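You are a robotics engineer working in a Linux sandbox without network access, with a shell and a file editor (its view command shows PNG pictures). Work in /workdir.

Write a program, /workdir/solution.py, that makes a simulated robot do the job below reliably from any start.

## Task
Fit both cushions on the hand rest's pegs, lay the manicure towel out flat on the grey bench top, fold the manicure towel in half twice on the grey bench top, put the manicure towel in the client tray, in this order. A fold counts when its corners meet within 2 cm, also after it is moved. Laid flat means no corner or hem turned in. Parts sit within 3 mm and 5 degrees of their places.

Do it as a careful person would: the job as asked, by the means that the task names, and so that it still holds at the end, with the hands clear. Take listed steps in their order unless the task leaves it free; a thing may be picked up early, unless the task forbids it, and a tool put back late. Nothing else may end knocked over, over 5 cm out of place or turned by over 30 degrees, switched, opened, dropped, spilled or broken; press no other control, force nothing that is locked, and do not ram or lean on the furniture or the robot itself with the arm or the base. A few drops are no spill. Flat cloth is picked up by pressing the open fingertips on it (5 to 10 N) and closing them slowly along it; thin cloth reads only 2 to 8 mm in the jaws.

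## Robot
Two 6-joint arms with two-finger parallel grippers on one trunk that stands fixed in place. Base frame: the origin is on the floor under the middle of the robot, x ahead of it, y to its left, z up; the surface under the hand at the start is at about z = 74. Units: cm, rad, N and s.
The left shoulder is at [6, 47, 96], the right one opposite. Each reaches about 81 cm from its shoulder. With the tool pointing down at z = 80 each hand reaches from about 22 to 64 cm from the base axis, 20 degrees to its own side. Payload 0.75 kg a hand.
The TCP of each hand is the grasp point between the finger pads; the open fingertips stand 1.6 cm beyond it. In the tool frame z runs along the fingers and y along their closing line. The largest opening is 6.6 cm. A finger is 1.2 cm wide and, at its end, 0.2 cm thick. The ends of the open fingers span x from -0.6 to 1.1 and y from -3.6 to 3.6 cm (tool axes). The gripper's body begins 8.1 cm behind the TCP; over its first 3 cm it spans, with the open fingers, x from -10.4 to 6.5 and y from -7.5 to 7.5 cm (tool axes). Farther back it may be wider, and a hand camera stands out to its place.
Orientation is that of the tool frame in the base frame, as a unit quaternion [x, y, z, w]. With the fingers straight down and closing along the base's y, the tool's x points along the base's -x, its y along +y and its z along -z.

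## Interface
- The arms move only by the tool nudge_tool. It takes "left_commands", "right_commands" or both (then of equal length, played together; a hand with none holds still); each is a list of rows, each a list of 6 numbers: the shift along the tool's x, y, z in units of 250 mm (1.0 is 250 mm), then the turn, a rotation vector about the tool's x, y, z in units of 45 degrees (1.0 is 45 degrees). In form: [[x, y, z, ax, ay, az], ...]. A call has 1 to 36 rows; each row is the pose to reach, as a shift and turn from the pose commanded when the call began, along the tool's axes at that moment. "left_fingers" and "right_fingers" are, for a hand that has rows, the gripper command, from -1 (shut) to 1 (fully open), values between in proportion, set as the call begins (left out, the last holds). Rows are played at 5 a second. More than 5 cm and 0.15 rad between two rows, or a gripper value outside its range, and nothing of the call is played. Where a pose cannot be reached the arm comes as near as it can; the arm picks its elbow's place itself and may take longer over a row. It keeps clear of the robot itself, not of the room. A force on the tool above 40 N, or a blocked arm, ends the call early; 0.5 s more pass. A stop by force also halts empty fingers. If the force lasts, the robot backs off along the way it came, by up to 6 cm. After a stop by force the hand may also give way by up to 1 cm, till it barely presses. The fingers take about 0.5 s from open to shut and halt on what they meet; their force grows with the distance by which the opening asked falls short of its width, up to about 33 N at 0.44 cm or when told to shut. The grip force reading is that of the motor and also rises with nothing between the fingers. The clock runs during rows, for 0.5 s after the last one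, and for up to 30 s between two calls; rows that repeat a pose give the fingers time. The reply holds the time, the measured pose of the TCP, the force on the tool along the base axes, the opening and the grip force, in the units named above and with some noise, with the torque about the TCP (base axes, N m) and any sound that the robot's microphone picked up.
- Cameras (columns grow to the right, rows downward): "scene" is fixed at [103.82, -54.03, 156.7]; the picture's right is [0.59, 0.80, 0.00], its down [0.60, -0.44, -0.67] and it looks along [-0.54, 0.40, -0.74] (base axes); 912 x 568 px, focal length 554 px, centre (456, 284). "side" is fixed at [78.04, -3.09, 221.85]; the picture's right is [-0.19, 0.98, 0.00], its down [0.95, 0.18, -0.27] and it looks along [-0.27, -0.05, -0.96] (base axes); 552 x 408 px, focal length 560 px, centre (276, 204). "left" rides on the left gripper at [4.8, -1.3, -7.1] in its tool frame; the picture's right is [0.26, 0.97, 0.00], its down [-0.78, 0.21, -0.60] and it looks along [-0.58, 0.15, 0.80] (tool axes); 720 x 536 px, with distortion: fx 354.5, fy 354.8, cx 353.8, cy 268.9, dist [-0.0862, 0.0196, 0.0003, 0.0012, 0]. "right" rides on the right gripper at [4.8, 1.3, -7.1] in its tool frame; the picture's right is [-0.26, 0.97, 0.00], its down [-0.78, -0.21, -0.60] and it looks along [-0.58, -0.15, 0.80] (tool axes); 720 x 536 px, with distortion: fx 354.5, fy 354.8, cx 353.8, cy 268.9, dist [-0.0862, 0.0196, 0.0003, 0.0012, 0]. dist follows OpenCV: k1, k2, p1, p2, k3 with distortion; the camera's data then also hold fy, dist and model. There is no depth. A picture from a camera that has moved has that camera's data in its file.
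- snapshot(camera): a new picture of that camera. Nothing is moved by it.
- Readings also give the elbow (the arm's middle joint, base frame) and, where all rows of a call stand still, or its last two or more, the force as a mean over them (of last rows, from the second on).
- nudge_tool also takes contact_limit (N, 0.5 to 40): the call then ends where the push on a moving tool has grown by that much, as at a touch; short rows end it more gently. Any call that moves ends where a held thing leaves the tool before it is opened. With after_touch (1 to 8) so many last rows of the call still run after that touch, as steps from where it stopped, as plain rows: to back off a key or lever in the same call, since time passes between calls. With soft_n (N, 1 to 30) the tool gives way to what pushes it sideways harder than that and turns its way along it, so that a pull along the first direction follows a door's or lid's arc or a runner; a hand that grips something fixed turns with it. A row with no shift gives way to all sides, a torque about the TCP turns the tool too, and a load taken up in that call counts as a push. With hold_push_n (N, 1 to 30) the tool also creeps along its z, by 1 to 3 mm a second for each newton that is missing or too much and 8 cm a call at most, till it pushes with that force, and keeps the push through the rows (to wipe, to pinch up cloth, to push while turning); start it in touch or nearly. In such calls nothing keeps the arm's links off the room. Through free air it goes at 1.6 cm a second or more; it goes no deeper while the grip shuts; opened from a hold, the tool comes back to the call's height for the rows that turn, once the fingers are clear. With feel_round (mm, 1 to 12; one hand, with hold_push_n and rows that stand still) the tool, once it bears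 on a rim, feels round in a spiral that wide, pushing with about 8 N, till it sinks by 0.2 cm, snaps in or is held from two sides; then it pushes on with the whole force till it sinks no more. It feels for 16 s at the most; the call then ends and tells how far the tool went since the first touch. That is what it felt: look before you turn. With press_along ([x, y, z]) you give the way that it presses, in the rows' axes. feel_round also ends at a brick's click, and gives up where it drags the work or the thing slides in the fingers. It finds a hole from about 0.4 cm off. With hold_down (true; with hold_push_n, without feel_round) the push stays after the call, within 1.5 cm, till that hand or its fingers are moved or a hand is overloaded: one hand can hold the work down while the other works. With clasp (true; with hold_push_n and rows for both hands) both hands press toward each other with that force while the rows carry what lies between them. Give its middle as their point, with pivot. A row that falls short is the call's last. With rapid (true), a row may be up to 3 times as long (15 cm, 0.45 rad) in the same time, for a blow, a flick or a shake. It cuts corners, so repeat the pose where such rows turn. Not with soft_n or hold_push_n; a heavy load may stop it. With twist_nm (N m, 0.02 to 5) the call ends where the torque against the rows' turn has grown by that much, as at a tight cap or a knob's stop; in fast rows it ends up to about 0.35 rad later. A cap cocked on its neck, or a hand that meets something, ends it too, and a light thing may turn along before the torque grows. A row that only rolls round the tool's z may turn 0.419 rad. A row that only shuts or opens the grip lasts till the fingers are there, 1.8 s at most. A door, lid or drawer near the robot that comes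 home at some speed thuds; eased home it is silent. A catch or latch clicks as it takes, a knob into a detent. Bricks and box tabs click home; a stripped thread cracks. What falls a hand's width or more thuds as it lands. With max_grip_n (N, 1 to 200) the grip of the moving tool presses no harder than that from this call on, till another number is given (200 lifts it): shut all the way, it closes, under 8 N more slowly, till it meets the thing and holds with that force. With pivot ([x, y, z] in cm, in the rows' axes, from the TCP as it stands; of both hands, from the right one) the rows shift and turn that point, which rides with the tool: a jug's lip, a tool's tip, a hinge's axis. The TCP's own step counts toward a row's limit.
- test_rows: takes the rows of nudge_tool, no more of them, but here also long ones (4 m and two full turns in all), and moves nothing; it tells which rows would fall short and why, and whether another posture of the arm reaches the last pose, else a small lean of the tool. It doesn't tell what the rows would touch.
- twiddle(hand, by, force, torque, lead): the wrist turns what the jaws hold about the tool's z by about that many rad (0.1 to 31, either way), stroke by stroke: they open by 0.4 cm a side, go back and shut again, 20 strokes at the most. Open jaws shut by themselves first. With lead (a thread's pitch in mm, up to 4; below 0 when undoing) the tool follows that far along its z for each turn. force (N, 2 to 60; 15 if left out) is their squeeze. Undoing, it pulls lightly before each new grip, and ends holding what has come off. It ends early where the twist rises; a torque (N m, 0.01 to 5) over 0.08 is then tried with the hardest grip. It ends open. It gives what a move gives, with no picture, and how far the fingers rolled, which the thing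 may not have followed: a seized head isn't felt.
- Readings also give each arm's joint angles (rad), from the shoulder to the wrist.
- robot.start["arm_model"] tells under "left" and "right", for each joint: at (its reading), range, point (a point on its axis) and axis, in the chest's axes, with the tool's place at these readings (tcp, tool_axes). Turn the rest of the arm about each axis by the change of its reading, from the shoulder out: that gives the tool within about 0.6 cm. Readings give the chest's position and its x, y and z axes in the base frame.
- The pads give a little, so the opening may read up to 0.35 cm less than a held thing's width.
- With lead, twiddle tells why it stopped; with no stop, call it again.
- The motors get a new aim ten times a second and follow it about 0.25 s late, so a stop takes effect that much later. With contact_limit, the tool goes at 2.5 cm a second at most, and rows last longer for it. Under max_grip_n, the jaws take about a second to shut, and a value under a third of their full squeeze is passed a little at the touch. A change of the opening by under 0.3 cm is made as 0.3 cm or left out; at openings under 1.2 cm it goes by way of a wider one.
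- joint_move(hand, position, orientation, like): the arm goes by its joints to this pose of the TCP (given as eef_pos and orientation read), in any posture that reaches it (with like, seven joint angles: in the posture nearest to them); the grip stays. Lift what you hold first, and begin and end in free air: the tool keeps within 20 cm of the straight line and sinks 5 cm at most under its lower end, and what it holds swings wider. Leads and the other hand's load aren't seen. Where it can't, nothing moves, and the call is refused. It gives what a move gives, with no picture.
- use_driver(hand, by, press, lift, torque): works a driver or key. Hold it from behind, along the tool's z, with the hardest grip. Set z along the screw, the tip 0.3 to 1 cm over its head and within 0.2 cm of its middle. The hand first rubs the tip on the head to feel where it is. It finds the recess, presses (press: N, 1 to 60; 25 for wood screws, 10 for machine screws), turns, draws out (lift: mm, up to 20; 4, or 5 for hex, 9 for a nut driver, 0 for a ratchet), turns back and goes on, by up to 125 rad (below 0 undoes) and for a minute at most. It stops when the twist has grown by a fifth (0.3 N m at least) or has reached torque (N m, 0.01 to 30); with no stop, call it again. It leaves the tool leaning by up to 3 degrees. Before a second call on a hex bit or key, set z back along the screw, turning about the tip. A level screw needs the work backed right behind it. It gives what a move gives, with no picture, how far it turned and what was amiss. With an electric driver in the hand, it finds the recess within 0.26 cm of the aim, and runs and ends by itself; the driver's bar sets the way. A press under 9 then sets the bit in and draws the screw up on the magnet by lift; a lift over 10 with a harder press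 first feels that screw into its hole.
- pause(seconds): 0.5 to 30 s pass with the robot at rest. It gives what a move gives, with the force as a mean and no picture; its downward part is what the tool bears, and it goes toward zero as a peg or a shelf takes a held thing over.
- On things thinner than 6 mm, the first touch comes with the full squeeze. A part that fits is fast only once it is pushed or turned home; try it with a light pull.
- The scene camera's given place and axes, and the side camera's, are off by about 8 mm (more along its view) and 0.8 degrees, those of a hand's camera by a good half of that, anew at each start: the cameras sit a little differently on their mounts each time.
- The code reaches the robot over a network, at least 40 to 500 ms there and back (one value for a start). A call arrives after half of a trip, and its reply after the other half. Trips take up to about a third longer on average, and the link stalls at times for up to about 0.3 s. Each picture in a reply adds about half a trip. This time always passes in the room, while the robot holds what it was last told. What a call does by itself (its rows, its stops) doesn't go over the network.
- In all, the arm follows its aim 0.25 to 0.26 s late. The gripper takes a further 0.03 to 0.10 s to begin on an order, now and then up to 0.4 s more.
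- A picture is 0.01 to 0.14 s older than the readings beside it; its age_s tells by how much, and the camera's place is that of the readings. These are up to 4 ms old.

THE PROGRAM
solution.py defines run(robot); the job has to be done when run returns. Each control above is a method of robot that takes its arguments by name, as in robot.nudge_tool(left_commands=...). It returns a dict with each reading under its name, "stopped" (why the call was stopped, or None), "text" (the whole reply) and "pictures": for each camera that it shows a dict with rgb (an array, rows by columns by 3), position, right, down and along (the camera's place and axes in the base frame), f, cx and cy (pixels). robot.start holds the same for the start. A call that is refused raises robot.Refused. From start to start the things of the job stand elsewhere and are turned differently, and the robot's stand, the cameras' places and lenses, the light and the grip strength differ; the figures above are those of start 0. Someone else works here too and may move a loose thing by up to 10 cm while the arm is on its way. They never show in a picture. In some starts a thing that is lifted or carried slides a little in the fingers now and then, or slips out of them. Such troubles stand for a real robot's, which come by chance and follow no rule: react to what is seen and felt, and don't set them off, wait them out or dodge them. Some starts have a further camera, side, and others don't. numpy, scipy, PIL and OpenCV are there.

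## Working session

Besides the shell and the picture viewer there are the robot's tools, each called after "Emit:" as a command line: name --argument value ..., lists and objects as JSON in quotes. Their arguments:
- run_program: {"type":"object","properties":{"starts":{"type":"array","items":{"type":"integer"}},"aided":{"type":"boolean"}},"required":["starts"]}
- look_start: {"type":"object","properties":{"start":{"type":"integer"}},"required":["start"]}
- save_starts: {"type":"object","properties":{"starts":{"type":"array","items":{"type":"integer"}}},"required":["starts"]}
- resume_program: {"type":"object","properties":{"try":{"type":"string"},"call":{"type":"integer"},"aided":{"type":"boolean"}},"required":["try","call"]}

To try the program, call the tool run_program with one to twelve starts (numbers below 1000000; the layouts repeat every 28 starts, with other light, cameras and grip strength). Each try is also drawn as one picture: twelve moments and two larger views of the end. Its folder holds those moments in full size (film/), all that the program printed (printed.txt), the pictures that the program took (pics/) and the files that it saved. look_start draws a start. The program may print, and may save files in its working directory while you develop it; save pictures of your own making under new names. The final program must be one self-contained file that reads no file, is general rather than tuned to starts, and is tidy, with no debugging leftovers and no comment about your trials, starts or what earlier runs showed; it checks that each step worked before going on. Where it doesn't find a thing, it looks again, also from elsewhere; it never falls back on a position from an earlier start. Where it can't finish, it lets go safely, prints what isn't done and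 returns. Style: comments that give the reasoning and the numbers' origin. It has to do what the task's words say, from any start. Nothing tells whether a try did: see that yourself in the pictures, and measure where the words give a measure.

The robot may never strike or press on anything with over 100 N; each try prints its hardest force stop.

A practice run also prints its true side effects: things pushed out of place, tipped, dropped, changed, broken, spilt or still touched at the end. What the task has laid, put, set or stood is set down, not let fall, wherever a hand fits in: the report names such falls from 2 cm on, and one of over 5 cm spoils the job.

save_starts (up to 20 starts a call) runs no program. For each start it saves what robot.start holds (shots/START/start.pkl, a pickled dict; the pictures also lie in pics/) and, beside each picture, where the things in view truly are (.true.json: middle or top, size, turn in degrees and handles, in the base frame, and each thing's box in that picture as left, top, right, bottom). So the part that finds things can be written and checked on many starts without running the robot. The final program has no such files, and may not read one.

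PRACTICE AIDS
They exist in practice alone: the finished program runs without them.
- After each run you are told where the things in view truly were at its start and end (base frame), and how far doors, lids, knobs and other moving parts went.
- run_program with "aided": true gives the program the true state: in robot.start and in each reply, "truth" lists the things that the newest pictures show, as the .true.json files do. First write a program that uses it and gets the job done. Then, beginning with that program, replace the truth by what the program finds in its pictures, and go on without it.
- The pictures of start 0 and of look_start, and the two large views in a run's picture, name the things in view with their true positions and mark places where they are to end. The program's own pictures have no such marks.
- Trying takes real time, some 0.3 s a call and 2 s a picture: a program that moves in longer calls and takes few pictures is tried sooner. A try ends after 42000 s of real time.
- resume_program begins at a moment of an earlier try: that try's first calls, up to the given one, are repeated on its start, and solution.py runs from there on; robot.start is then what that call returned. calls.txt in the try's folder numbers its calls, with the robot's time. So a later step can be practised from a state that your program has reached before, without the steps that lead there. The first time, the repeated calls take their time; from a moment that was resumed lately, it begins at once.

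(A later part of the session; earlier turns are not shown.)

```bash
cd /workdir; ls; wc -l src/*; cat b.sh r.sh; cat src/90_run.py src/75_room.py
```

```text
__pycache__
b.sh
crop.sh
dev
l.sh
last.sh
m.sh
mont.py
old
p.sh
pics
r.sh
runs
shots
show_truth.py
solution.py
src
start0
v
z.sh
    35 src/10_head.py
   153 src/20_geometry.py
    86 src/30_arm.py
   185 src/40_vision.py
   253 src/50_rig.py
   160 src/60_survey.py
   269 src/70_cushions.py
   210 src/75_room.py
   226 src/80_cloth.py
   186 src/82_sight.py
   355 src/85_spread.py
   224 src/87_fold.py
    41 src/88_tray.py
    64 src/90_run.py
  2447 total
#!/bin/bash
cd /workdir; cat src/[1-9]*.py "$@" > solution.py; python3 -m py_compile solution.py
#!/bin/bash
# r.sh RUN CHECKPOINT devfile : build a resume program
cd /workdir; echo "BLOB='$(base64 -w0 runs/$1/cp_$2.pkl)'" > dev/_blob.py; ./b.sh dev/h.py dev/_blob.py "${@:3}"
python3 -c "
import pickle; print('call',pickle.load(open('runs/$1/cp_$2.pkl','rb'))['n'])"
# ---------------------------------------------------------------- the job

# How far apart the corners may show, attempt by attempt.  The task allows 2 cm and the pictures
# tell to about 0.2; the last packet goes into the tray as it is.
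CORNER_LIMITS = (2.0, 2.0, 2.0, 2.2, np.inf)


def do_towel(rig, room):
    """Spread, fold and stow the towel; after any mishap it is taken up anew as a heap."""
    for limit in CORNER_LIMITS:
        try:
            take_long_edge(rig, room)
            sheet, edges = flatten(rig, room)
            checkpoint(rig, "flat", room=vars(room), sheet=tuple(sheet), edges=edges)  # DEBUG
            strip = first_fold(rig, room, sheet, edges)
            checkpoint(rig, "strip", room=vars(room), strip=tuple(strip))  # DEBUG
            packet = survey_packet(rig, second_fold(rig, strip), 0.0)
            checkpoint(rig, "packet", room=vars(room), packet=tuple(packet))  # DEBUG
            check_corners(packet, limit)
            packet = put_in_tray(rig, room, packet)
            check_corners(packet, limit)
            return packet
        except MISHAPS as trouble:
            print("Starting over with the towel:", trouble)
            start_over(rig, room, trouble)  # DEBUG
            let_go(rig, room)
            room.tray = None    # the towel may draw it along
    raise Failed("every attempt has gone wrong")


def put_tray_back(rig, room, packet):
    """Slide the tray to where it stood, gripping it clear of the towel in it."""
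    if room.tray_home is None:
        return
    cloth = np.zeros((0, 2))
    if packet is not None:
        outline = placed(packet.place, rectangle(packet.half, 12)[0].reshape(-1, 2))
        corners = [corner_of(packet, x, y) for x, y in grid([-1, 1], [-1, 1])]
        cloth = unplaced(room.tray, np.r_[outline, corners])
    move_tray(rig, room, lambda: room.tray_home, 1.5, cloth)


def run(robot):
    rig, room, packet = Rig(robot), None, None
    step = "the cushions are not fitted and the towel is not folded"
    try:
        calibrate(rig)
        fit_cushions(rig)
        rig.park()
        step = "the towel is not folded and in the tray"
        room = Room(rig)
        checkpoint(rig, "cush", room=vars(room))  # DEBUG
        packet = do_towel(rig, room)
        step = "the towel is in the tray, but not folded neatly enough"
        check_corners(packet, 2.2)
    except MISHAPS as trouble:
        print(f"Not done: {step} ({trouble}).")
    try:
        if room is not None:
            put_tray_back(rig, room, packet)
        rig.park()
        tw(rig, "end")  # DEBUG
    except MISHAPS as trouble:
        print(f"Not done: the tray is not back in its place ({trouble}).")
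# ---------------------------------------------------------------- the tray and the free space

def rectangle(half, count):
    """Points along the four sides of a rectangle, short of its corners, and their outward normals."""
    normals = np.array([[1.0, 0], [0, 1], [-1, 0], [0, -1]])[:, None]
    along = np.linspace(-0.8, 0.8, count)[:, None] * normals[..., ::-1]
    return (normals + along) * half, normals + 0 * along


def placed(place, points):
    """Points of a thing's own plan, put where it stands."""
    return points @ about_z(place[2])[:2, :2].T + place[:2]


def unplaced(place, points):
    return (points - place[:2]) @ about_z(place[2])[:2, :2]


def light_at(view, points, height):
    """The log brightness at places over the bench; nan where they are hidden or out of view."""
    heights = np.full(points.shape[:-1] + (1,), BENCH_Z + height)
    pixels, seen = view.pixels(np.concatenate([points, heights], -1))
    light = sample(view.brightness, pixels)
    return np.where(seen & (light > DARK), np.log(light + 1), np.nan)


def spot_tray(view):
    """The place where a rectangle of the tray's size is brighter inside on all sides, or None."""
    low, high = SEARCH_AREA[0] - 20, SEARCH_AREA[1] + 20
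    xs, ys = np.arange(low[0], high[0], 0.5), np.arange(low[1], high[1], 0.5)
    light = light_at(view, grid(xs, ys).reshape(len(xs), len(ys), 2), TRAY_RIM / 2)
    middles = grid(*[np.arange(a, b) for a, b in zip(*SEARCH_AREA)])
    rim, outward = rectangle(TRAY_HALF, 7)
    best = (0.3, None)  # the tray's inside is some 40 % brighter than the bench
    for yaw in np.radians(np.arange(0, 180, 6)):
        cells = [2 * (middles[:, None, None] + placed([0, 0, yaw], rim + by * outward) - low) + 0.5
                 for by in (-2.2, 1.5)]
        inside, outside = (light[tuple(np.moveaxis(c.astype(int), -1, 0))] for c in cells)
        sides = np.nan_to_num(np.clip(inside - outside, -0.4, 0.4)).mean(-1)
        scores = sides.mean(-1) + sides.min(-1)
        if scores.max() > best[0]:
            best = (scores.max(), np.r_[middles[scores.argmax()], yaw])
    return best[1]


def measure_tray(view, place):
    """The tray's place by its rim, seen from over it; None if the rim is not near `place`."""
    rim, outward = (a.reshape(-1, 2) for a in rectangle(TRAY_HALF, 25))
    values = {"tray": np.array(place)}
    for reach in (3.0, 1.2, 0.8):
        steps = np.arange(-reach, reach, 0.1)
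        points = placed(values["tray"], rim[:, None] + steps[:, None] * outward[:, None])
        light = light_at(view, points, TRAY_RIM)
        fall = np.nan_to_num(light[:, :-4] - light[:, 4:])
        edge = points[np.arange(len(rim)), fall.argmax(1) + 2][fall.max(1) > 0.15]
        if len(edge) < 35:
            return None

        def misfit(values, scale):
            return box_distance(unplaced(values["tray"], edge), TRAY_HALF)
        robust_fit([(["tray"], misfit)], values, {"tray": (place, PLACE_PRIOR)}, (reach / 2, 0.2))
    log("tray", values["tray"], len(edge), np.percentile(np.abs(misfit(values, 1)), [50, 75]))  # DEBUG
    return values["tray"] if np.median(np.abs(misfit(values, 1))) < 0.4 else None


def find_tray(rig, expected=None):
    """Spot the tray, unless its place is roughly known, and measure it from the right hand."""
    for place in chain([expected], map(spot_tray, views_from_anywhere(rig))):
        if place is None:
            continue
        middle = at_height(place, 0)
        heading = bearing(rig, "right", middle)
        rig.rise(["right"], 14)
        poses = (rig.gaze("right", middle + np.r_[ahead * direction(heading), 0], heading, lean, 40)
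                 for ahead, lean in ((8, -0.25), (8, -0.1), (4, 0.05), (0, 0.2)))
        pose = max(poses, key=lambda pose: min(rig.arms["right"].ease(pose), 0.5) - (pose.p[0] < 22))
        rig.travel({"right": pose}, grips={"right": MAX_OPENING})
        close = rig.look("right")
        for guess in (spot_tray(close), place):
            measured = None if guess is None else measure_tray(close, guess)
            if measured is not None:
                return measured
    raise Failed("the tray is not to be seen")


def find_bench_edge(rig):
    """x of the bench's near edge: where the floor, or the robot, gives way to plain grey."""
    xs, ys = np.arange(8, 50, 0.25), np.arange(-30, 31, 2)
    for view in views_from_anywhere(rig):
        pixels, seen = view.pixels(grid(xs, ys, [BENCH_Z]))
        red, blue, light = (sample(a, pixels) for a in (view.red, view.blue, view.brightness))
        grey = seen & (np.abs(red) < 0.06) & (np.abs(blue) < 0.09) & (light > DARK)
        grey &= light > 0.65 * np.median(light[grey]) if grey.any() else False
        grey, seen = (a.reshape(len(xs), len(ys)) for a in (grey, seen))
        step = np.where(grey, 1, -1.0 * seen).mean(1)
        rise = np.correlate(step, np.repeat([-1, 1], 12) / 24, "valid")
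        if rise.max() > 0.35:
            return xs[rise.argmax() + 12]
    raise Failed("the bench's edge is not to be seen")


class Room:
    """Where on the bench the towel is worked on, and where the tray is and belongs."""

    def __init__(self, rig):
        self.edge = find_bench_edge(rig)
        self.rest = placed(rig.values["rest"], grid([-1, 1], [-1, 1]) * REST_HALF).min(0)
        rest_x, rest_y = self.rest  # its near right corner
        # The spread towel lies lengthwise near the edge, with room for a finger between it
        # and the rest.  Nearer to the robot than x = 25.5 the hands cannot work.
        self.sheet = np.array([max(self.edge + 2.5, 25.5), min(rest_y - TOWEL_LONG / 2 - 4.5, -4)])
        # The towel is trailed along the lane between the edge and the rest.  The bench goes on
        # for 39 cm from the rest's right end.
        self.lane = max((self.edge + rest_x) / 2, self.edge + 6, 28)
        self.lane_end = min(rest_y + 35, 45)
        # The tray stands clear of the towel, turned the way that the folded towel arrives.
        self.tray_aside = np.array([max(self.edge + 18, 49), self.sheet[1] - 41, np.radians(-65)])
        self.tray_home = self.tray = None


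def tray_change(tray, goal):
    return np.r_[goal[:2] - tray[:2], wrap(goal[2] - tray[2], np.pi)]


def locate_tray(rig, room, expected=None):
    """Measure the tray.  Where somebody else has shifted it, its home shifts with it."""
    tray = find_tray(rig, expected)
    if room.tray_home is None:
        room.tray_home = tray
    elif room.tray is not None and norm(tray[:2] - room.tray[:2]) > 2:
        room.tray_home = room.tray_home + tray_change(room.tray, tray)
    room.tray = tray


def twist_in_jaws(change, yaw, point):
    """The torque about a point of the tray that sliding it takes, per unit of friction."""
    floor = grid(np.linspace(-0.85, 0.85, 7), np.linspace(-0.8, 0.8, 5)) * TRAY_HALF
    slip = unit(change[:2] @ about_z(yaw)[:2, :2] + change[2] * floor[:, ::-1] * [-1, 1])
    lever = floor - point
    return abs((lever[:, 0] * slip[:, 1] - lever[:, 1] * slip[:, 0]).mean())


def tray_route(rig, tray, goal, cloth):
    """The right hand's poses that slide the tray to a goal, holding it by a wall.

    The jaws pass on little torque, so the grip is chosen where a plain pull does most of the
    turning.  It keeps off `cloth`, the outline of a towel in the tray's own plan.
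    """
    arm, options = rig.arms["right"], []
    change = tray_change(tray, goal)
    places = tray + np.linspace(0, 1, 9)[:, None] * change
    for rim, outward in zip(*(a.reshape(-1, 2) for a in rectangle(TRAY_HALF, 5))):
        twist = np.mean([twist_in_jaws(change, place[2], rim) for place in places[::4]])
        ahead = placed([0, 0, places[4, 2]], rim) @ unit(change[:2])
        gap = norm(cloth - (rim - 1.5 * outward)).min(initial=2.0)
        for turn in (-np.pi / 2, np.pi / 2):
            grip = tip_pose(np.r_[rim - 0.3 * outward, TRAY_FLOOR + 0.7],
                            tool_axes(angle_of(outward) + turn))
            route = [flat_pose(place) @ grip for place in places]
            rolls = [arm.joints(pose)[5] for pose in route]
            ease = min(min(arm.ease(pose), arm.ease(pose.shifted(6 * UP)), (pose.p[0] - 24) / 4)
                       for pose in route)
            score = min(ease, 0.5) - 0.08 * twist + 0.01 * ahead + gap - 0.03 * np.abs(rolls).max()
            options.append((score - 9 * (ease < 0 or np.abs(np.diff(rolls)).max() > 1), route))
    score, route = max(options, key=lambda option: option[0])
    log("  route", score, change)  # DEBUG
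    if score < -5:
        raise Failed("the tray is out of reach")
    return route


def slide_tray(rig, room, goal, cloth, wary):
    """Take the tray by a wall and slide it over the bench; False if it only seemed to be gone.

    Before the fingers come down, the scene camera shows whether somebody has moved it.  The
    arm hides much of it by then, so that may be a false alarm.
    """
    route = tray_route(rig, room.tray, goal, cloth)
    rig.rise(["right"], 10)
    rig.travel({"right": route[0].shifted(6 * UP)}, grips={"right": 2.8}, max_grip_n=33)
    rig.settle("right", route[0].shifted(2 * UP), 0.25)
    before, spotted = room.tray, spot_tray(rig.look("scene")) if wary else None
    log("  spotted", spotted)  # DEBUG
    if spotted is not None and 3.5 < norm(spotted[:2] - before[:2]) < 12:
        locate_tray(rig, room, spotted)
        return norm(room.tray[:2] - before[:2]) > 2
    rig.move("right", route[0], speed=1.0)
    rig.grip("right", 0)
    log("  wall", rig.arms["right"].opening)  # DEBUG
    if rig.arms["right"].opening > 0.05:
        room.tray = None
        rig.move("right", *route[1:], speed=1.5)
        log("  slid", rig.pose("right").p - route[-1].p, np.degrees(rotvec(rig.pose("right").R @ route[-1].R.T)), rig.arms["right"].opening)  # DEBUG
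    rig.grip("right", 2.6)
    locate_tray(rig, room, goal if room.tray is None else None)
    return True


def move_tray(rig, room, goal, within, cloth=np.zeros((0, 2))):
    """Slide the tray until it is within some cm and 10 degrees of what `goal()` gives."""
    locate_tray(rig, room, room.tray)
    wary = True
    for _ in range(10):
        off = tray_change(room.tray, goal())
        if norm(off[:2]) < within and abs(off[2]) < np.radians(10):
            return
        wary = slide_tray(rig, room, goal(), cloth, wary)
    raise Failed("the tray does not slide to where it should")
```

```bash
cd /workdir; cat src/10_head.py src/20_geometry.py src/30_arm.py
```

```text
"""Fit two cushions on a hand rest, spread a towel, fold it twice and put it in the tray.

Units are cm, rad and N unless a name says degrees; all places are in the base frame.
"""
from collections import namedtuple
from itertools import chain

import cv2
import numpy as np
from scipy.ndimage import distance_transform_edt, gaussian_filter1d, map_coordinates
from scipy.spatial.transform import Rotation

HANDS = ("left", "right")
BENCH_Z = 74.0          # given height of the work surface
MAX_OPENING = 6.6       # given
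TIP = np.array([0.35, 0.0, 1.6])    # the middle between the fingertips, in the tool frame

# Sizes of the things, measured in close pictures of them.
REST_HALF = (9.0, 3.2)  # half length and half width over the legs
PLATE_TOP = 5.0         # the plate's height over the bench
PEG_HEIGHT = 1.2
SEAT_OFFSET = 4.5       # from the rest's middle to the middle of each pair of pegs
CUSHION = (8.6, 5.2, 3.6)
TOWEL_LONG, TOWEL_SHORT = 39.8, 27.6
TRAY_HALF = (14.0, 11.0)
TRAY_RIM, TRAY_FLOOR = 2.2, 0.4


class Failed(Exception):
    """A step did not work; the text says what was seen."""


MISHAPS = (Failed, ValueError)  # numpy raises the latter where an outline has no points


# ---------------------------------------------------------------- geometry

UP = np.array([0.0, 0.0, 1.0])


class Pose(namedtuple("Pose", "p R")):
    """A place and a rotation matrix."""

    def __matmul__(self, other):
        return Pose(self.p + self.R @ other.p, self.R @ other.R)

    def inverse(self):
        return Pose(-self.R.T @ self.p, self.R.T)

    def apply(self, points):
        return np.asarray(points, float) @ self.R.T + self.p

    def shifted(self, by):
        return Pose(self.p + by, self.R)

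    def towards(self, other, share):
        turn = rotvec(self.R.T @ other.R)
        return Pose(self.p + share * (other.p - self.p), self.R @ rotation(share * turn))


def rotation(vector):
    return cv2.Rodrigues(np.asarray(vector, float))[0]


def rotvec(matrix):
    return Rotation.from_matrix(matrix).as_rotvec()


def about_x(angle):
    c, s = np.cos(angle), np.sin(angle)
    return np.array([[1, 0, 0], [0, c, -s], [0, s, c]])


def about_y(angle):
    c, s = np.cos(angle), np.sin(angle)
    return np.array([[c, 0, s], [0, 1, 0], [-s, 0, c]])


def about_z(angle):
    c, s = np.cos(angle), np.sin(angle)
    return np.array([[c, -s, 0], [s, c, 0], [0, 0, 1]])


def small_pose(six):
    """The pose given by a shift and a rotation vector."""
    return Pose(np.asarray(six[:3], float), rotation(six[3:]))


def flat_pose(place, z=BENCH_Z):
    """The pose of a thing that stands at (x, y, yaw)."""
    return Pose(np.array([place[0], place[1], z]), about_z(place[2]))


def tool_axes(heading, lean=0.0):
    """Fingers down, then leaning by `lean` toward `heading`, the way the hand camera looks.

    The closing line stays level, so both fingertips meet a level surface together.
    """
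    return about_z(heading) @ about_y(np.pi - lean)


def tip_pose(point, axes):
    """The TCP pose that puts the middle between the fingertips at a point."""
    return Pose(np.asarray(point, float) - axes @ TIP, axes)


def at_height(xy, height):
    return np.array([xy[0], xy[1], BENCH_Z + height])


def norm(vector):
    return np.linalg.norm(vector, axis=-1)


def unit(vector):
    return vector / np.maximum(norm(vector), 1e-9)[..., None]


def direction(angle):
    return np.array([np.cos(angle), np.sin(angle)])


def angle_of(vector):
    return np.arctan2(vector[1], vector[0])


def wrap(angle, period=2 * np.pi):
    return (angle + period / 2) % period - period / 2


def grid(*axes):
    return np.stack(np.meshgrid(*axes, indexing="ij"), -1).reshape(-1, len(axes)).astype(float)


def box_distance(points, half):
    """Signed distance of points from a box round the origin."""
    beyond = np.abs(points) - half
    return norm(np.maximum(beyond, 0)) + np.minimum(beyond.max(-1), 0)


def hull_distance(corners, points):
    """Signed distance of 2-D points from the convex hull of some corners."""
    hull = corners[cv2.convexHull(corners.astype(np.float32), returnPoints=False)[:, 0]]
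    edges = np.roll(hull, -1, 0) - hull
    normals = unit(np.c_[edges[:, 1], -edges[:, 0]])
    return (points @ normals.T - (hull * normals).sum(1)).max(1)


def robust_fit(groups, values, priors, scales, rounds=6):
    """Gauss-Newton fit with Cauchy weights; changes the blocks named in `priors`.

    groups: (names, function) pairs, the function giving residuals for `values`.
    priors: name -> (mean, spread).  scales: the residual sizes still trusted, coarse to fine.
    """
    span, size = {}, 0
    for name in priors:
        span[name] = slice(size, size + len(values[name]))
        size += len(values[name])
    mean = np.concatenate([np.broadcast_to(priors[n][0], len(values[n])) for n in priors])
    spread = np.concatenate([np.broadcast_to(priors[n][1], len(values[n])) for n in priors])
    for scale in scales:
        for _ in range(rounds):
            now = np.concatenate([values[n] for n in priors])
            normal, slope = np.diag(spread ** -2.0), (now - mean) / spread ** 2
            for names, function in groups:
                misfit = function(values, scale)
                columns, jacobian = [], []
                for name in (n for n in names if n in span):
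                    for k in range(len(values[name])):
                        nudged = values[name].copy()
                        nudged[k] += 1e-5
                        change = (function({**values, name: nudged}, scale) - misfit) / 1e-5
                        jacobian.append(np.where(np.abs(change) < 1e4, change, 0))
                        columns.append(span[name].start + k)
                if not columns or not len(misfit):
                    continue
                # Points of one outline share their errors: it counts as 20 points at most.
                weight = min(1, 20 / len(misfit)) / (scale ** 2 + misfit ** 2)
                jacobian = np.array(jacobian)
                normal[np.ix_(columns, columns)] += (jacobian * weight) @ jacobian.T
                slope[columns] += (jacobian * weight) @ misfit
            step = -np.linalg.solve(normal, slope)
            for name in priors:
                values[name] = values[name] + step[span[name]]
            if step @ normal @ step < 0.01:
                break


# ---------------------------------------------------------------- the arms

# How far each joint (waist to wrist roll) stays behind its command, a little under the dead
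# band that the joint readings show, so that making up for it does not overshoot.
FRICTION = np.array([0.0025, 0.016, 0.004, 0.002, 0.003, 0.002])
ROW_SHIFT, ROW_TURN = 3.2, 0.10     # the limits of 5 cm and 0.15 rad, less room for FRICTION
MAX_ROWS = 36
# The robot keeps these outermost points of a gripper's body in front of its own stand, whose
# face is at x = 18.3 up to z = 86 (found with test_rows).
BODY = np.array([[-11.9, 0, -8.1], [6.5, 0, -8.1], [0, 7.5, -8.1], [0, -7.5, -8.1]])
STAND_X, STAND_Z = 18.3, 86.0


class Arm:
    """Closed-form kinematics of one arm, and the state of its command."""

    def __init__(self, name, start):
        self.name = name
        model = start["arm_model"][name]
        points = np.array(model["point"])
        self.shoulder = points[1] + start["chest position"]
        upper = points[3] - points[1]
        self.upper, self.fore = norm(upper), norm(points[5] - points[3])
        self.hand = norm(model["tcp"] - points[5])
        self.bend = np.arctan2(norm(upper[:2]), upper[2]) - model["at"][1]
        self.limits = np.delete(np.array(model["range"]), 2, axis=0)
        self.update(start)
        self.mount = self.read.inverse() @ camera_pose(start["pictures"][name])
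        self.aim = self.joints(self.read)   # the joint readings last asked for
        self.lag = np.zeros(6)              # what the command adds to them against friction
        self.errors = np.zeros(8)           # of its readings, as last fitted (see joint_errors)
        self.pressing = False               # True while something keeps the tool from its aim

    def update(self, reply):
        self.read = Pose(np.array(reply[self.name + "_eef_pos"]),
                         Rotation.from_quat(reply[self.name + "_orientation"]).as_matrix())
        self.opening = reply[self.name + "_opening"]
        self.force = np.array(reply[self.name + "_wrist_force"])

    def links(self, q):
        """Elbow, wrist and tool pose at joint angles q."""
        plane = about_z(q[0])
        elbow = self.shoulder + self.upper * plane @ about_y(q[1] + self.bend)[:, 2]
        forearm = plane @ about_y(q[1] + q[2])
        wrist = elbow + self.fore * forearm[:, 2]
        axes = forearm @ about_z(q[3]) @ about_y(q[4]) @ about_z(q[5])
        return elbow, wrist, Pose(wrist + self.hand * axes[:, 2], axes)

    def pose_at(self, q):
        return self.links(q)[2]

    def joints(self, pose):
        """Joint angles for a pose, elbow up; the arm is stretched toward one out of reach."""
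        to_wrist = pose.p - self.hand * pose.R[:, 2] - self.shoulder
        span = min(norm(to_wrist), self.upper + self.fore - 1e-6)
        slope = np.arctan2(norm(to_wrist[:2]), to_wrist[2])
        spread = (self.upper ** 2 - self.fore ** 2) / span
        upper = slope - np.arccos(np.clip((span + spread) / (2 * self.upper), -1, 1))
        fore = slope + np.arccos(np.clip((span - spread) / (2 * self.fore), -1, 1))
        waist, shoulder = angle_of(to_wrist), upper - self.bend
        wrist = (about_z(waist) @ about_y(fore)).T @ pose.R
        return np.array([waist, shoulder, fore - shoulder, angle_of(wrist[:2, 2]),
                         np.arccos(np.clip(wrist[2, 2], -1, 1)),
                         np.arctan2(wrist[2, 1], -wrist[2, 0])])

    def joint_errors(self, q, errors):
        """True minus read joint angles: six offsets, and sag of shoulder and elbow."""
        reach = np.sin(q[1] + self.bend) * self.upper + np.sin(q[1] + q[2]) * self.fore
        return errors[:6] + np.array([0, errors[6], errors[7], 0, 0, 0]) * (reach - 50) / 50

    def true_pose(self, read, errors):
        q = self.joints(read)
        return self.pose_at(q + self.joint_errors(q, errors))

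    def ease(self, pose):
        """How comfortably the arm holds a pose: below 0 it cannot, from 1 on with room to spare."""
        q = self.joints(pose)
        stretch = self.upper + self.fore - norm(pose.p - self.hand * pose.R[:, 2] - self.shoulder)
        room = np.minimum(q - self.limits[:, 0], self.limits[:, 1] - q).min()
        body = self.pose_at(q - self.joint_errors(q, self.errors)).apply(BODY)
        in_front = (body[:, 0] - STAND_X + np.maximum(body[:, 2] - STAND_Z, 0)).min()
        # Near a straight wrist (q[4] = 0) the forearm would have to spin, so that is kept off.
        return min((stretch - 1.0) / 3.0, (room - 0.15) / 0.2, (q[4] - 0.2) / 0.3,
                   (1.9 - abs(q[3])) / 0.6, in_front / 1.5)
```

```bash
cd /workdir; cat src/40_vision.py src/50_rig.py
```

```text
# ---------------------------------------------------------------- pictures

# A colour's excess over grey as a weighted sum of red, green and blue.  It is linear, so
# its half-way point across a blurred edge is the edge itself.
TINTS = {"cushion": (-0.6, 1.0, -0.4), "brass": (0.5, 0.5, -1.0), "towel": (0.4, -1.0, 0.6)}
DARK = 58       # fingers and deep shadows stay under this brightness; the bench is over 100
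WORK_AREA = grid(np.arange(36, 70), np.arange(-60, 40), [BENCH_Z])  # mostly bare bench


def camera_pose(picture):
    axes = np.array([picture["right"], picture["down"], picture["along"]]).T
    return Pose(np.array(picture["position"], float), Rotation.from_matrix(axes).as_matrix())


class View:
    """One picture with its lens, its pose and its colours balanced on the grey bench."""

    def __init__(self, camera, picture, grey=None):
        self.camera = camera
        self.given = self.pose = camera_pose(picture)
        self.focal = np.array([picture["f"], picture.get("fy", picture["f"])])
        self.centre = np.array([picture["cx"], picture["cy"]])
        self.dist = np.array(picture.get("dist", np.zeros(5)), float)
        rgb = np.asarray(picture["rgb"], np.float32)
        self.size = np.array(rgb.shape[1::-1])
        self.grey = self.bench_colour(rgb) if grey is None else grey
        self.rgb = rgb / self.grey
        smooth = cv2.GaussianBlur(self.rgb, (0, 0), 1.0)
        self.brightness = smooth.mean(-1)
        # Log ratios to green do not change with shade; the 6 calms the noise in the dark.
        logs = np.log(smooth + 6)
        self.red, self.blue = logs[..., 0] - logs[..., 1], logs[..., 2] - logs[..., 1]
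        self.fingers = np.zeros(self.brightness.shape, np.uint8)

    def mark_fingers(self, tool, opening):
        """Note where the camera's own fingers show, with a margin."""
        for sign in (-1, 1):
            finger = np.r_[grid([-0.3, 1.0], [-0.1, 0.3], [1.7]), grid([-2.5, 2.3], [0.2, 3.0], [-4.5])]
            pixels = self.pixels(tool.apply((finger + [0, opening / 2, 0]) * [1, sign, 1]))[0]
            cv2.fillConvexPoly(self.fingers, cv2.convexHull(pixels.astype(np.int32)), 1)

    def bench_colour(self, rgb):
        pixels, seen = self.pixels(WORK_AREA)
        u, v = pixels[seen].round().astype(int).T
        colours = cv2.GaussianBlur(rgb, (0, 0), 1.5)[v, u]
        colours = colours[colours.mean(1) > DARK]
        if len(colours) < 100:
            return np.ones(3, np.float32)
        return np.median(colours / colours.mean(1, keepdims=True), 0)

    def distort(self, ideal):
        k1, k2, p1, p2, k3 = self.dist
        x, y = ideal[..., 0], ideal[..., 1]
        r2 = np.minimum(x * x + y * y, 4)
        gain = 1 + r2 * (k1 + r2 * (k2 + r2 * k3))
        return np.stack([x * gain + 2 * p1 * x * y + p2 * (r2 + 2 * x * x),
                         y * gain + p1 * (r2 + 2 * y * y) + 2 * p2 * x * y], -1)

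    def ideal(self, pixels):
        """Pixels as x/z and y/z of their rays, free of distortion."""
        seen = (np.asarray(pixels, float) - self.centre) / self.focal
        ideal = seen.copy()
        for _ in range(8):
            ideal += seen - self.distort(ideal)
        return ideal

    def pixels(self, points):
        """Where points show, and whether that is inside the picture."""
        local = self.pose.inverse().apply(points)
        pixels = self.distort(local[..., :2] / np.maximum(local[..., 2:], 1e-3))
        pixels = pixels * self.focal + self.centre
        return pixels, (local[..., 2] > 0) & ((pixels >= 1) & (pixels < self.size - 2)).all(-1)

    def rays(self, pixels):
        ideal = self.ideal(pixels)
        return np.concatenate([ideal, np.ones_like(ideal[..., :1])], -1) @ self.pose.R.T

    def on_plane(self, pixels, height):
        """x and y of what pixels show, if it lies at a height over the bench."""
        rays = self.rays(pixels)
        drop = (BENCH_Z + height - self.pose.p[2]) / np.minimum(rays[..., 2:], -1e-3)
        return (self.pose.p + rays * drop)[..., :2]

    def mask(self, kind):
        """Pixels of one material; the bounds lie about half way from grey to its colour.

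        As (red, blue) the towel is near (0.2, 0.33), a cushion (-0.29, -0.18), brass
        (0.25, -0.72) and the wooden floor (0.16, -0.26).
        """
        if kind == "towel":
            found = (self.red + self.blue > 0.22) & (self.blue > 0.1)
            found &= (self.fingers == 0) | (self.brightness > DARK)     # the fingers mirror it
        elif kind == "cushion":
            found = (self.red < -0.08) & (self.blue < -0.03) & (self.red + self.blue < -0.16)
            found &= self.red < 0.6 * self.blue
        else:
            found = self.blue + 0.6 * self.red < -0.27
        return cv2.morphologyEx(found.astype(np.uint8), cv2.MORPH_OPEN, np.ones((3, 3), np.uint8))

    def contours(self, kind):
        found = cv2.findContours(self.mask(kind), cv2.RETR_EXTERNAL, cv2.CHAIN_APPROX_NONE)[0]
        return [c[:, 0].astype(float) for c in found if len(c) >= 30]

    def outline(self, kind, contour):
        """A contour moved onto the colour edge, and which of its points are true edges.

        Points next to a finger, a deep shadow or the picture's border are not.
        """
        tint = cv2.GaussianBlur(self.rgb @ np.float32(TINTS[kind]), (0, 0), 0.7)
        points, outward = snap_to_edge(contour, tint)
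        true = sample(self.brightness, points + 5 * outward) > DARK
        return points, true & ((contour > 4) & (contour < self.size - 5)).all(1)

    def edge_points(self, kind, contours, hiding=None):
        """Up to about 200 true edge points of some contours, in ideal coordinates.

        Points next to a material that may be hiding this one are left out.
        """
        outlines = [self.outline(kind, contour) for contour in contours]
        points = np.concatenate([np.zeros((0, 2))] + [p[true] for p, true in outlines])
        if hiding:
            points = points[sample(cv2.dilate(self.mask(hiding), np.ones((17, 17))), points) == 0]
        return self.ideal(points[::1 + len(points) // 200])


def sample(image, pixels):
    return map_coordinates(image, [pixels[..., 1], pixels[..., 0]], order=1, mode="nearest")


def snap_to_edge(contour, image):
    """Contour points moved to where the image falls off outward, and that outward direction."""
    points = gaussian_filter1d(contour, 1.5, axis=0, mode="wrap")
    along = unit(np.roll(points, -2, 0) - np.roll(points, 2, 0))
    outward = np.c_[-along[:, 1], along[:, 0]]
    steps = np.arange(-5, 5.1, 0.5)
    middles = (steps[1:] + steps[:-1]) / 2
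    profile = sample(image, points[:, None] + steps[:, None] * outward[:, None])
    fall = np.maximum(-np.diff(profile), 0) * np.exp(-(middles / 4) ** 2)
    fall = np.maximum(fall - 0.4 * fall.max(1, keepdims=True), 0)
    offset = (fall * middles).sum(1) / (fall.sum(1) + 1e-9)
    return points + offset[:, None] * outward, outward


def fingertip_shape():
    """The last 3.6 cm of both open fingers in the tool frame, as fitted to their outline."""
    return [np.r_[grid([-0.14, 0.86], side * (MAX_OPENING / 2 + np.array([0, 0.18])), [1.6]),
                  grid([-1.37, 1.58], side * (MAX_OPENING / 2 + np.array([0.33, 1.72])), [-2.0])]
            for side in (-1, 1)]


def rest_shape():
    """Plate and legs as boxes; the legs stand 3 mm lower than the plate, on 1 mm of felt."""
    length, width = REST_HALF
    legs = [grid([end * (length - 0.55), end * length], [-width, width], [0.1, PLATE_TOP - 0.3])
            for end in (-1, 1)]
    return [grid([-length, length], [-2.66, 2.66], [PLATE_TOP - 0.45, PLATE_TOP])] + legs


def cushion_shape():
    """A box with rounded corners and a domed top, as fitted to its outline."""
    half, height, corner, top, foot = np.array([4.27, 2.56]), 3.86, 0.92, 1.44, 0.26
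    quarter = np.linspace(0, np.pi / 2, 5)
    rings = [(top * (1 - np.cos(a)), height - top * (1 - np.sin(a))) for a in quarter]
    rings += [(0, foot), (foot, 0)]
    points = [np.r_[sign * (half - corner + (corner - inset) * direction(a)), z]
              for inset, z in rings for a in quarter for sign in grid([-1, 1], [-1, 1])]
    return [np.array(points)]


FINGERTIP_SHAPE, REST_SHAPE, CUSHION_SHAPE = fingertip_shape(), rest_shape(), cushion_shape()


def outline_misfit(shape, in_camera, points, scale):
    """Distances, in hand-camera pixels, of edge points from the outline of convex parts."""
    distances = []
    for part in shape:
        local = in_camera.apply(part)
        distances.append(hull_distance(local[:, :2] / np.maximum(local[:, 2:], 0.5), points))
    distances = 355 * np.array(distances)
    if scale > 2:
        return distances.min(0)
    # Close to the fit any part's edge will do: a leg's face can mirror the bench and vanish.
    return distances[np.abs(distances).argmin(0), np.arange(len(points))]


# ---------------------------------------------------------------- moving and looking

# Spreads of what the readings get wrong.  The tool lies 2 to 6 degrees off, mostly through
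# the wrist's joints; the cameras' figures are the given ones.
JOINT_PRIOR = (np.radians([0, 0, 0, 0, 0, 0, 0.7, 0]),
               np.radians([1.2, 0.8, 1.0, 2.5, 2.0, 1.7, 0.6, 0.6]))
HAND_CAMERA_PRIOR = (0, np.array([0.25, 0.25, 0.45, 0.005, 0.005, 0.005]))
FIXED_CAMERA_PRIOR = (0, np.array([0.5, 0.5, 0.9, 0.009, 0.009, 0.009]))
PLACE_PRIOR = np.array([5.0, 5.0, 0.5])
SCALES = (25, 9, 4, 2, 1)   # pixels of misfit still trusted, from coarse to fine


class Rig:
    """The robot in true poses: readings and cameras corrected by what the pictures show."""

    def __init__(self, robot):
        self.robot = robot
        self.arms = {hand: Arm(hand, robot.start) for hand in HANDS}
        self.fixed_cameras = [c for c in robot.start["pictures"] if c not in HANDS]
        self.priors, self.sightings, self.greys = {}, [], {}
        for hand in HANDS:
            self.priors[hand + " joints"] = JOINT_PRIOR
            self.priors[hand] = HAND_CAMERA_PRIOR
        self.priors.update({camera: FIXED_CAMERA_PRIOR for camera in self.fixed_cameras})
        self.values = {name: mean + 0 * spread for name, (mean, spread) in self.priors.items()}
        self.first_views = [self.view(*item) for item in robot.start["pictures"].items()]

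    # -- cameras

    def camera_at(self, view):
        """The names of the values that a view's true pose depends on, and that function."""
        name, given = view.camera, view.given
        if name not in HANDS:
            return [name], lambda values: given @ small_pose(values[name])
        arm = self.arms[name]
        q = arm.joints(given @ arm.mount.inverse())

        def pose(values):
            tool = arm.pose_at(q + arm.joint_errors(q, values[name + " joints"]))
            return tool @ arm.mount @ small_pose(values[name])
        return [name, name + " joints"], pose

    def place_view(self, view):
        view.pose = self.camera_at(view)[1](self.values)
        return view

    def view(self, camera, picture):
        view = View(camera, picture, self.greys.get(camera))
        self.greys[camera] = view.grey
        self.place_view(view)
        if camera in HANDS:
            view.mark_fingers(self.pose(camera), self.arms[camera].opening)
        return view

    def look(self, camera):
        return self.view(camera, self.robot.snapshot(camera=camera)["pictures"][camera])

    def add_thing(self, name, place):
        self.values[name] = np.array(place, float)
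        self.priors[name] = (self.values[name].copy(), PLACE_PRIOR)

    def sighting(self, view, name, shape, points):
        """The fit's term for edge points of a thing that stands on the bench."""
        names, camera = self.camera_at(view)
        whole, outermost = [np.concatenate(shape)], points[hull_distance(points, points) > -0.005]

        def misfit(values, scale):
            in_camera = camera(values).inverse() @ flat_pose(values[name])
            if scale > 8:   # far from the fit, a part's inner edge would mislead it
                return outline_misfit(whole, in_camera, outermost, scale)
            return outline_misfit(shape, in_camera, points, scale)
        return names + [name], misfit

    def refit(self, scales=SCALES):
        robust_fit(self.sightings, self.values, self.priors, scales)
        for hand, arm in self.arms.items():
            arm.errors = self.values[hand + " joints"]

    # -- poses

    def pose(self, hand):
        arm = self.arms[hand]
        return arm.true_pose(arm.read, self.values[hand + " joints"])

    def tips(self, hand):
        return self.pose(hand).apply(TIP)

    def aim(self, hand):
        """Where a hand's next move begins: where it is, or where it presses toward."""
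        arm = self.arms[hand]
        read = arm.pose_at(arm.aim) if arm.pressing else arm.read
        return arm.true_pose(read, self.values[hand + " joints"])

    def gaze(self, hand, target, heading, lean, distance):
        """The tool pose whose camera sees a point in the gap between the open fingers."""
        axes, mount = tool_axes(heading, lean), self.arms[hand].mount
        return Pose(target - axes @ (mount.p + distance * mount.R[:, 2]), axes)

    # -- moves

    def play(self, paths, grips=None, pressing=False, **options):
        """Follow equally long lists of true poses; why it was stopped, if it was."""
        length = len(next(iter(paths.values())))
        for first in range(0, length, MAX_ROWS):
            call = {hand + "_commands": self.rows(hand, path[first:first + MAX_ROWS])
                    for hand, path in paths.items()}
            reply = self.send(call, grips if first == 0 else None, options)
            if reply["stopped"]:
                return reply["stopped"]
            for hand in paths:
                self.arms[hand].pressing = pressing
        return None

    def rows(self, hand, path):
        """Rows for true poses, each joint led by its friction in the way that it turns."""
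        arm, errors = self.arms[hand], self.values[hand + " joints"]
        if not arm.pressing:
            arm.aim = arm.joints(arm.read)
        to_rows = arm.pose_at(arm.aim + arm.lag).inverse()
        rows = []
        for pose in path:
            q = arm.joints(pose)
            q = q - arm.joint_errors(q, errors)
            arm.lag = np.clip(arm.lag + 8 * (q - arm.aim), -FRICTION, FRICTION)
            arm.aim = q
            step = to_rows @ arm.pose_at(q + arm.lag)
            rows.append(np.r_[step.p / 25, rotvec(step.R) / (np.pi / 4)].tolist())
        return rows

    def send(self, call, grips, options):
        for hand, opening in (grips or {}).items():
            call[hand + "_fingers"] = float(np.clip(2 * opening / MAX_OPENING - 1, -1, 1))
        try:
            reply = self.robot.nudge_tool(**call, **options)
        except self.robot.Refused as refusal:
            raise Failed(f"a move was refused: {refusal}") from refusal
        for arm in self.arms.values():
            arm.update(reply)
            if reply["stopped"] and arm.name + "_commands" in call:
                # A stop sets the command to where the tool is.
                arm.pressing, arm.lag = False, np.zeros(6)
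        return reply

    def hold(self, hands, rows, grips=None, **options):
        """Keep the command as it is for some rows, to let fingers or cloth come to rest."""
        return self.send({hand + "_commands": [[0.0] * 6] * rows for hand in hands}, grips, options)

    def grip(self, hand, opening, **options):
        self.hold([hand], 2, {hand: opening}, **options)

    def paths(self, routes, speed):
        """Rows along each hand's list of poses, in step, starting and ending gently."""
        routes = {hand: [self.aim(hand)] + list(route) for hand, route in routes.items()}
        legs = np.max([[max(norm(b.p - a.p) / min(speed, ROW_SHIFT),
                            norm(rotvec(a.R.T @ b.R)) / ROW_TURN, 1e-3)
                        for a, b in zip(route, route[1:])] for route in routes.values()], axis=0)
        ends = np.r_[0, np.cumsum(legs)]
        count = int(np.ceil(ends[-1])) + 2 * (ends[-1] > 2)
        pace = np.minimum(np.minimum(np.arange(1, count + 1), np.arange(count, 0, -1)) / 3, 1)
        marks = np.interp(ends[-1] * np.cumsum(pace) / pace.sum(), ends, np.arange(len(ends)))
        index = np.minimum(marks.astype(int), len(legs) - 1)
        return {hand: [route[i].towards(route[i + 1], mark - i) for i, mark in zip(index, marks)]
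                for hand, route in routes.items()}

    def follow(self, routes, speed=ROW_SHIFT, **options):
        """Straight lines through lists of poses, at `speed` cm a row.

        A call also stops where cloth leaves the fingers.  The move then goes on from there;
        whether something is still held is for the caller to read off the jaws.
        """
        for _ in range(4):
            paths = self.paths(routes, speed)
            stopped = self.play(paths, **options)
            if not stopped:
                return
            if "left the tool" not in stopped:
                break
            done = np.argmin(sum(norm([pose.p for pose in path] - self.pose(hand).p)
                                 for hand, path in paths.items()))
            routes = {hand: path[done + 1:] or path[-1:] for hand, path in paths.items()}
        raise Failed(f"a move was stopped: {stopped}")

    def move(self, hand, *poses, **options):
        self.follow({hand: poses}, **options)

    def travel(self, goals, **options):
        """Through free air, turning the way that the joints' ranges allow."""
        routes = {}
        for hand, goal in goals.items():
            arm, start = self.arms[hand], self.aim(hand)
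            q0, q1 = arm.joints(start), arm.joints(goal)
            routes[hand] = []
            for share in np.linspace(0, 1, 7)[1:]:
                by_joints = arm.pose_at(q0 + share * (q1 - q0))
                straight = Pose(start.p + share * (goal.p - start.p), by_joints.R)
                routes[hand].append(straight if arm.ease(straight) > 0 else by_joints)
        self.follow(routes, **options)

    def settle(self, hand, pose, within=0.1):
        """Go to a pose in free air and take out what friction leaves of the way.

        The height may be three times as far off: the shoulder has the most friction.
        """
        for _ in range(6):
            if norm((self.pose(hand).p - pose.p) / [1, 1, 3]) < within:
                return
            self.move(hand, pose, speed=1.5)

    def rise(self, hands, height, **options):
        """Straight up until the fingertips are at least this high over the bench."""
        lifts = {hand: BENCH_Z + height - self.aim(hand).apply(TIP)[2] for hand in hands}
        routes = {hand: [self.aim(hand).shifted(lift * UP)]
                  for hand, lift in lifts.items() if lift > 0.3}
        if routes:
            self.follow(routes, **options)

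    def park(self, hands=HANDS):
        """Out of the way on the hand's own side, open, above everything on the bench."""
        self.rise(hands, 14)
        self.travel({hand: tip_pose([30, 36 * side(hand), BENCH_Z + 24], tool_axes(0))
                     for hand in hands}, grips={hand: MAX_OPENING for hand in hands})


def side(hand):
    return 1 if hand == "left" else -1


def other(hand):
    return "right" if hand == "left" else "left"


def bearing(rig, hand, point):
    """The heading from a hand's shoulder to a point."""
    return angle_of(np.asarray(point)[:2] - rig.arms[hand].shoulder[:2])


def hand_points(opening):
    """Points on the fingers and on the underside of the gripper's body (given), tool frame."""
    points = [grid(np.linspace(-10.4, 6.5, 8), np.linspace(-7.5, 7.5, 7), [-8.1])]
    for z in np.linspace(1.6, -6.5, 7):
        back = 1.6 - z      # the taper of the fingertips, carried on
        outer = opening / 2 + 0.18 + 0.43 * back
        points.append(grid([-0.14 - 0.34 * back, 0.86 + 0.2 * back], [-outer, outer], [z]))
    return np.concatenate(points)


def clearance(pose, opening, obstacles):
    """The least distance from a hand to boxes, each given by its place, half sizes and height."""
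    points = pose.apply(hand_points(opening))
    return min([10.0] + [box_distance(flat_pose(place).inverse().apply(points), [*half, height]).min()
                         for place, half, height in obstacles])
```

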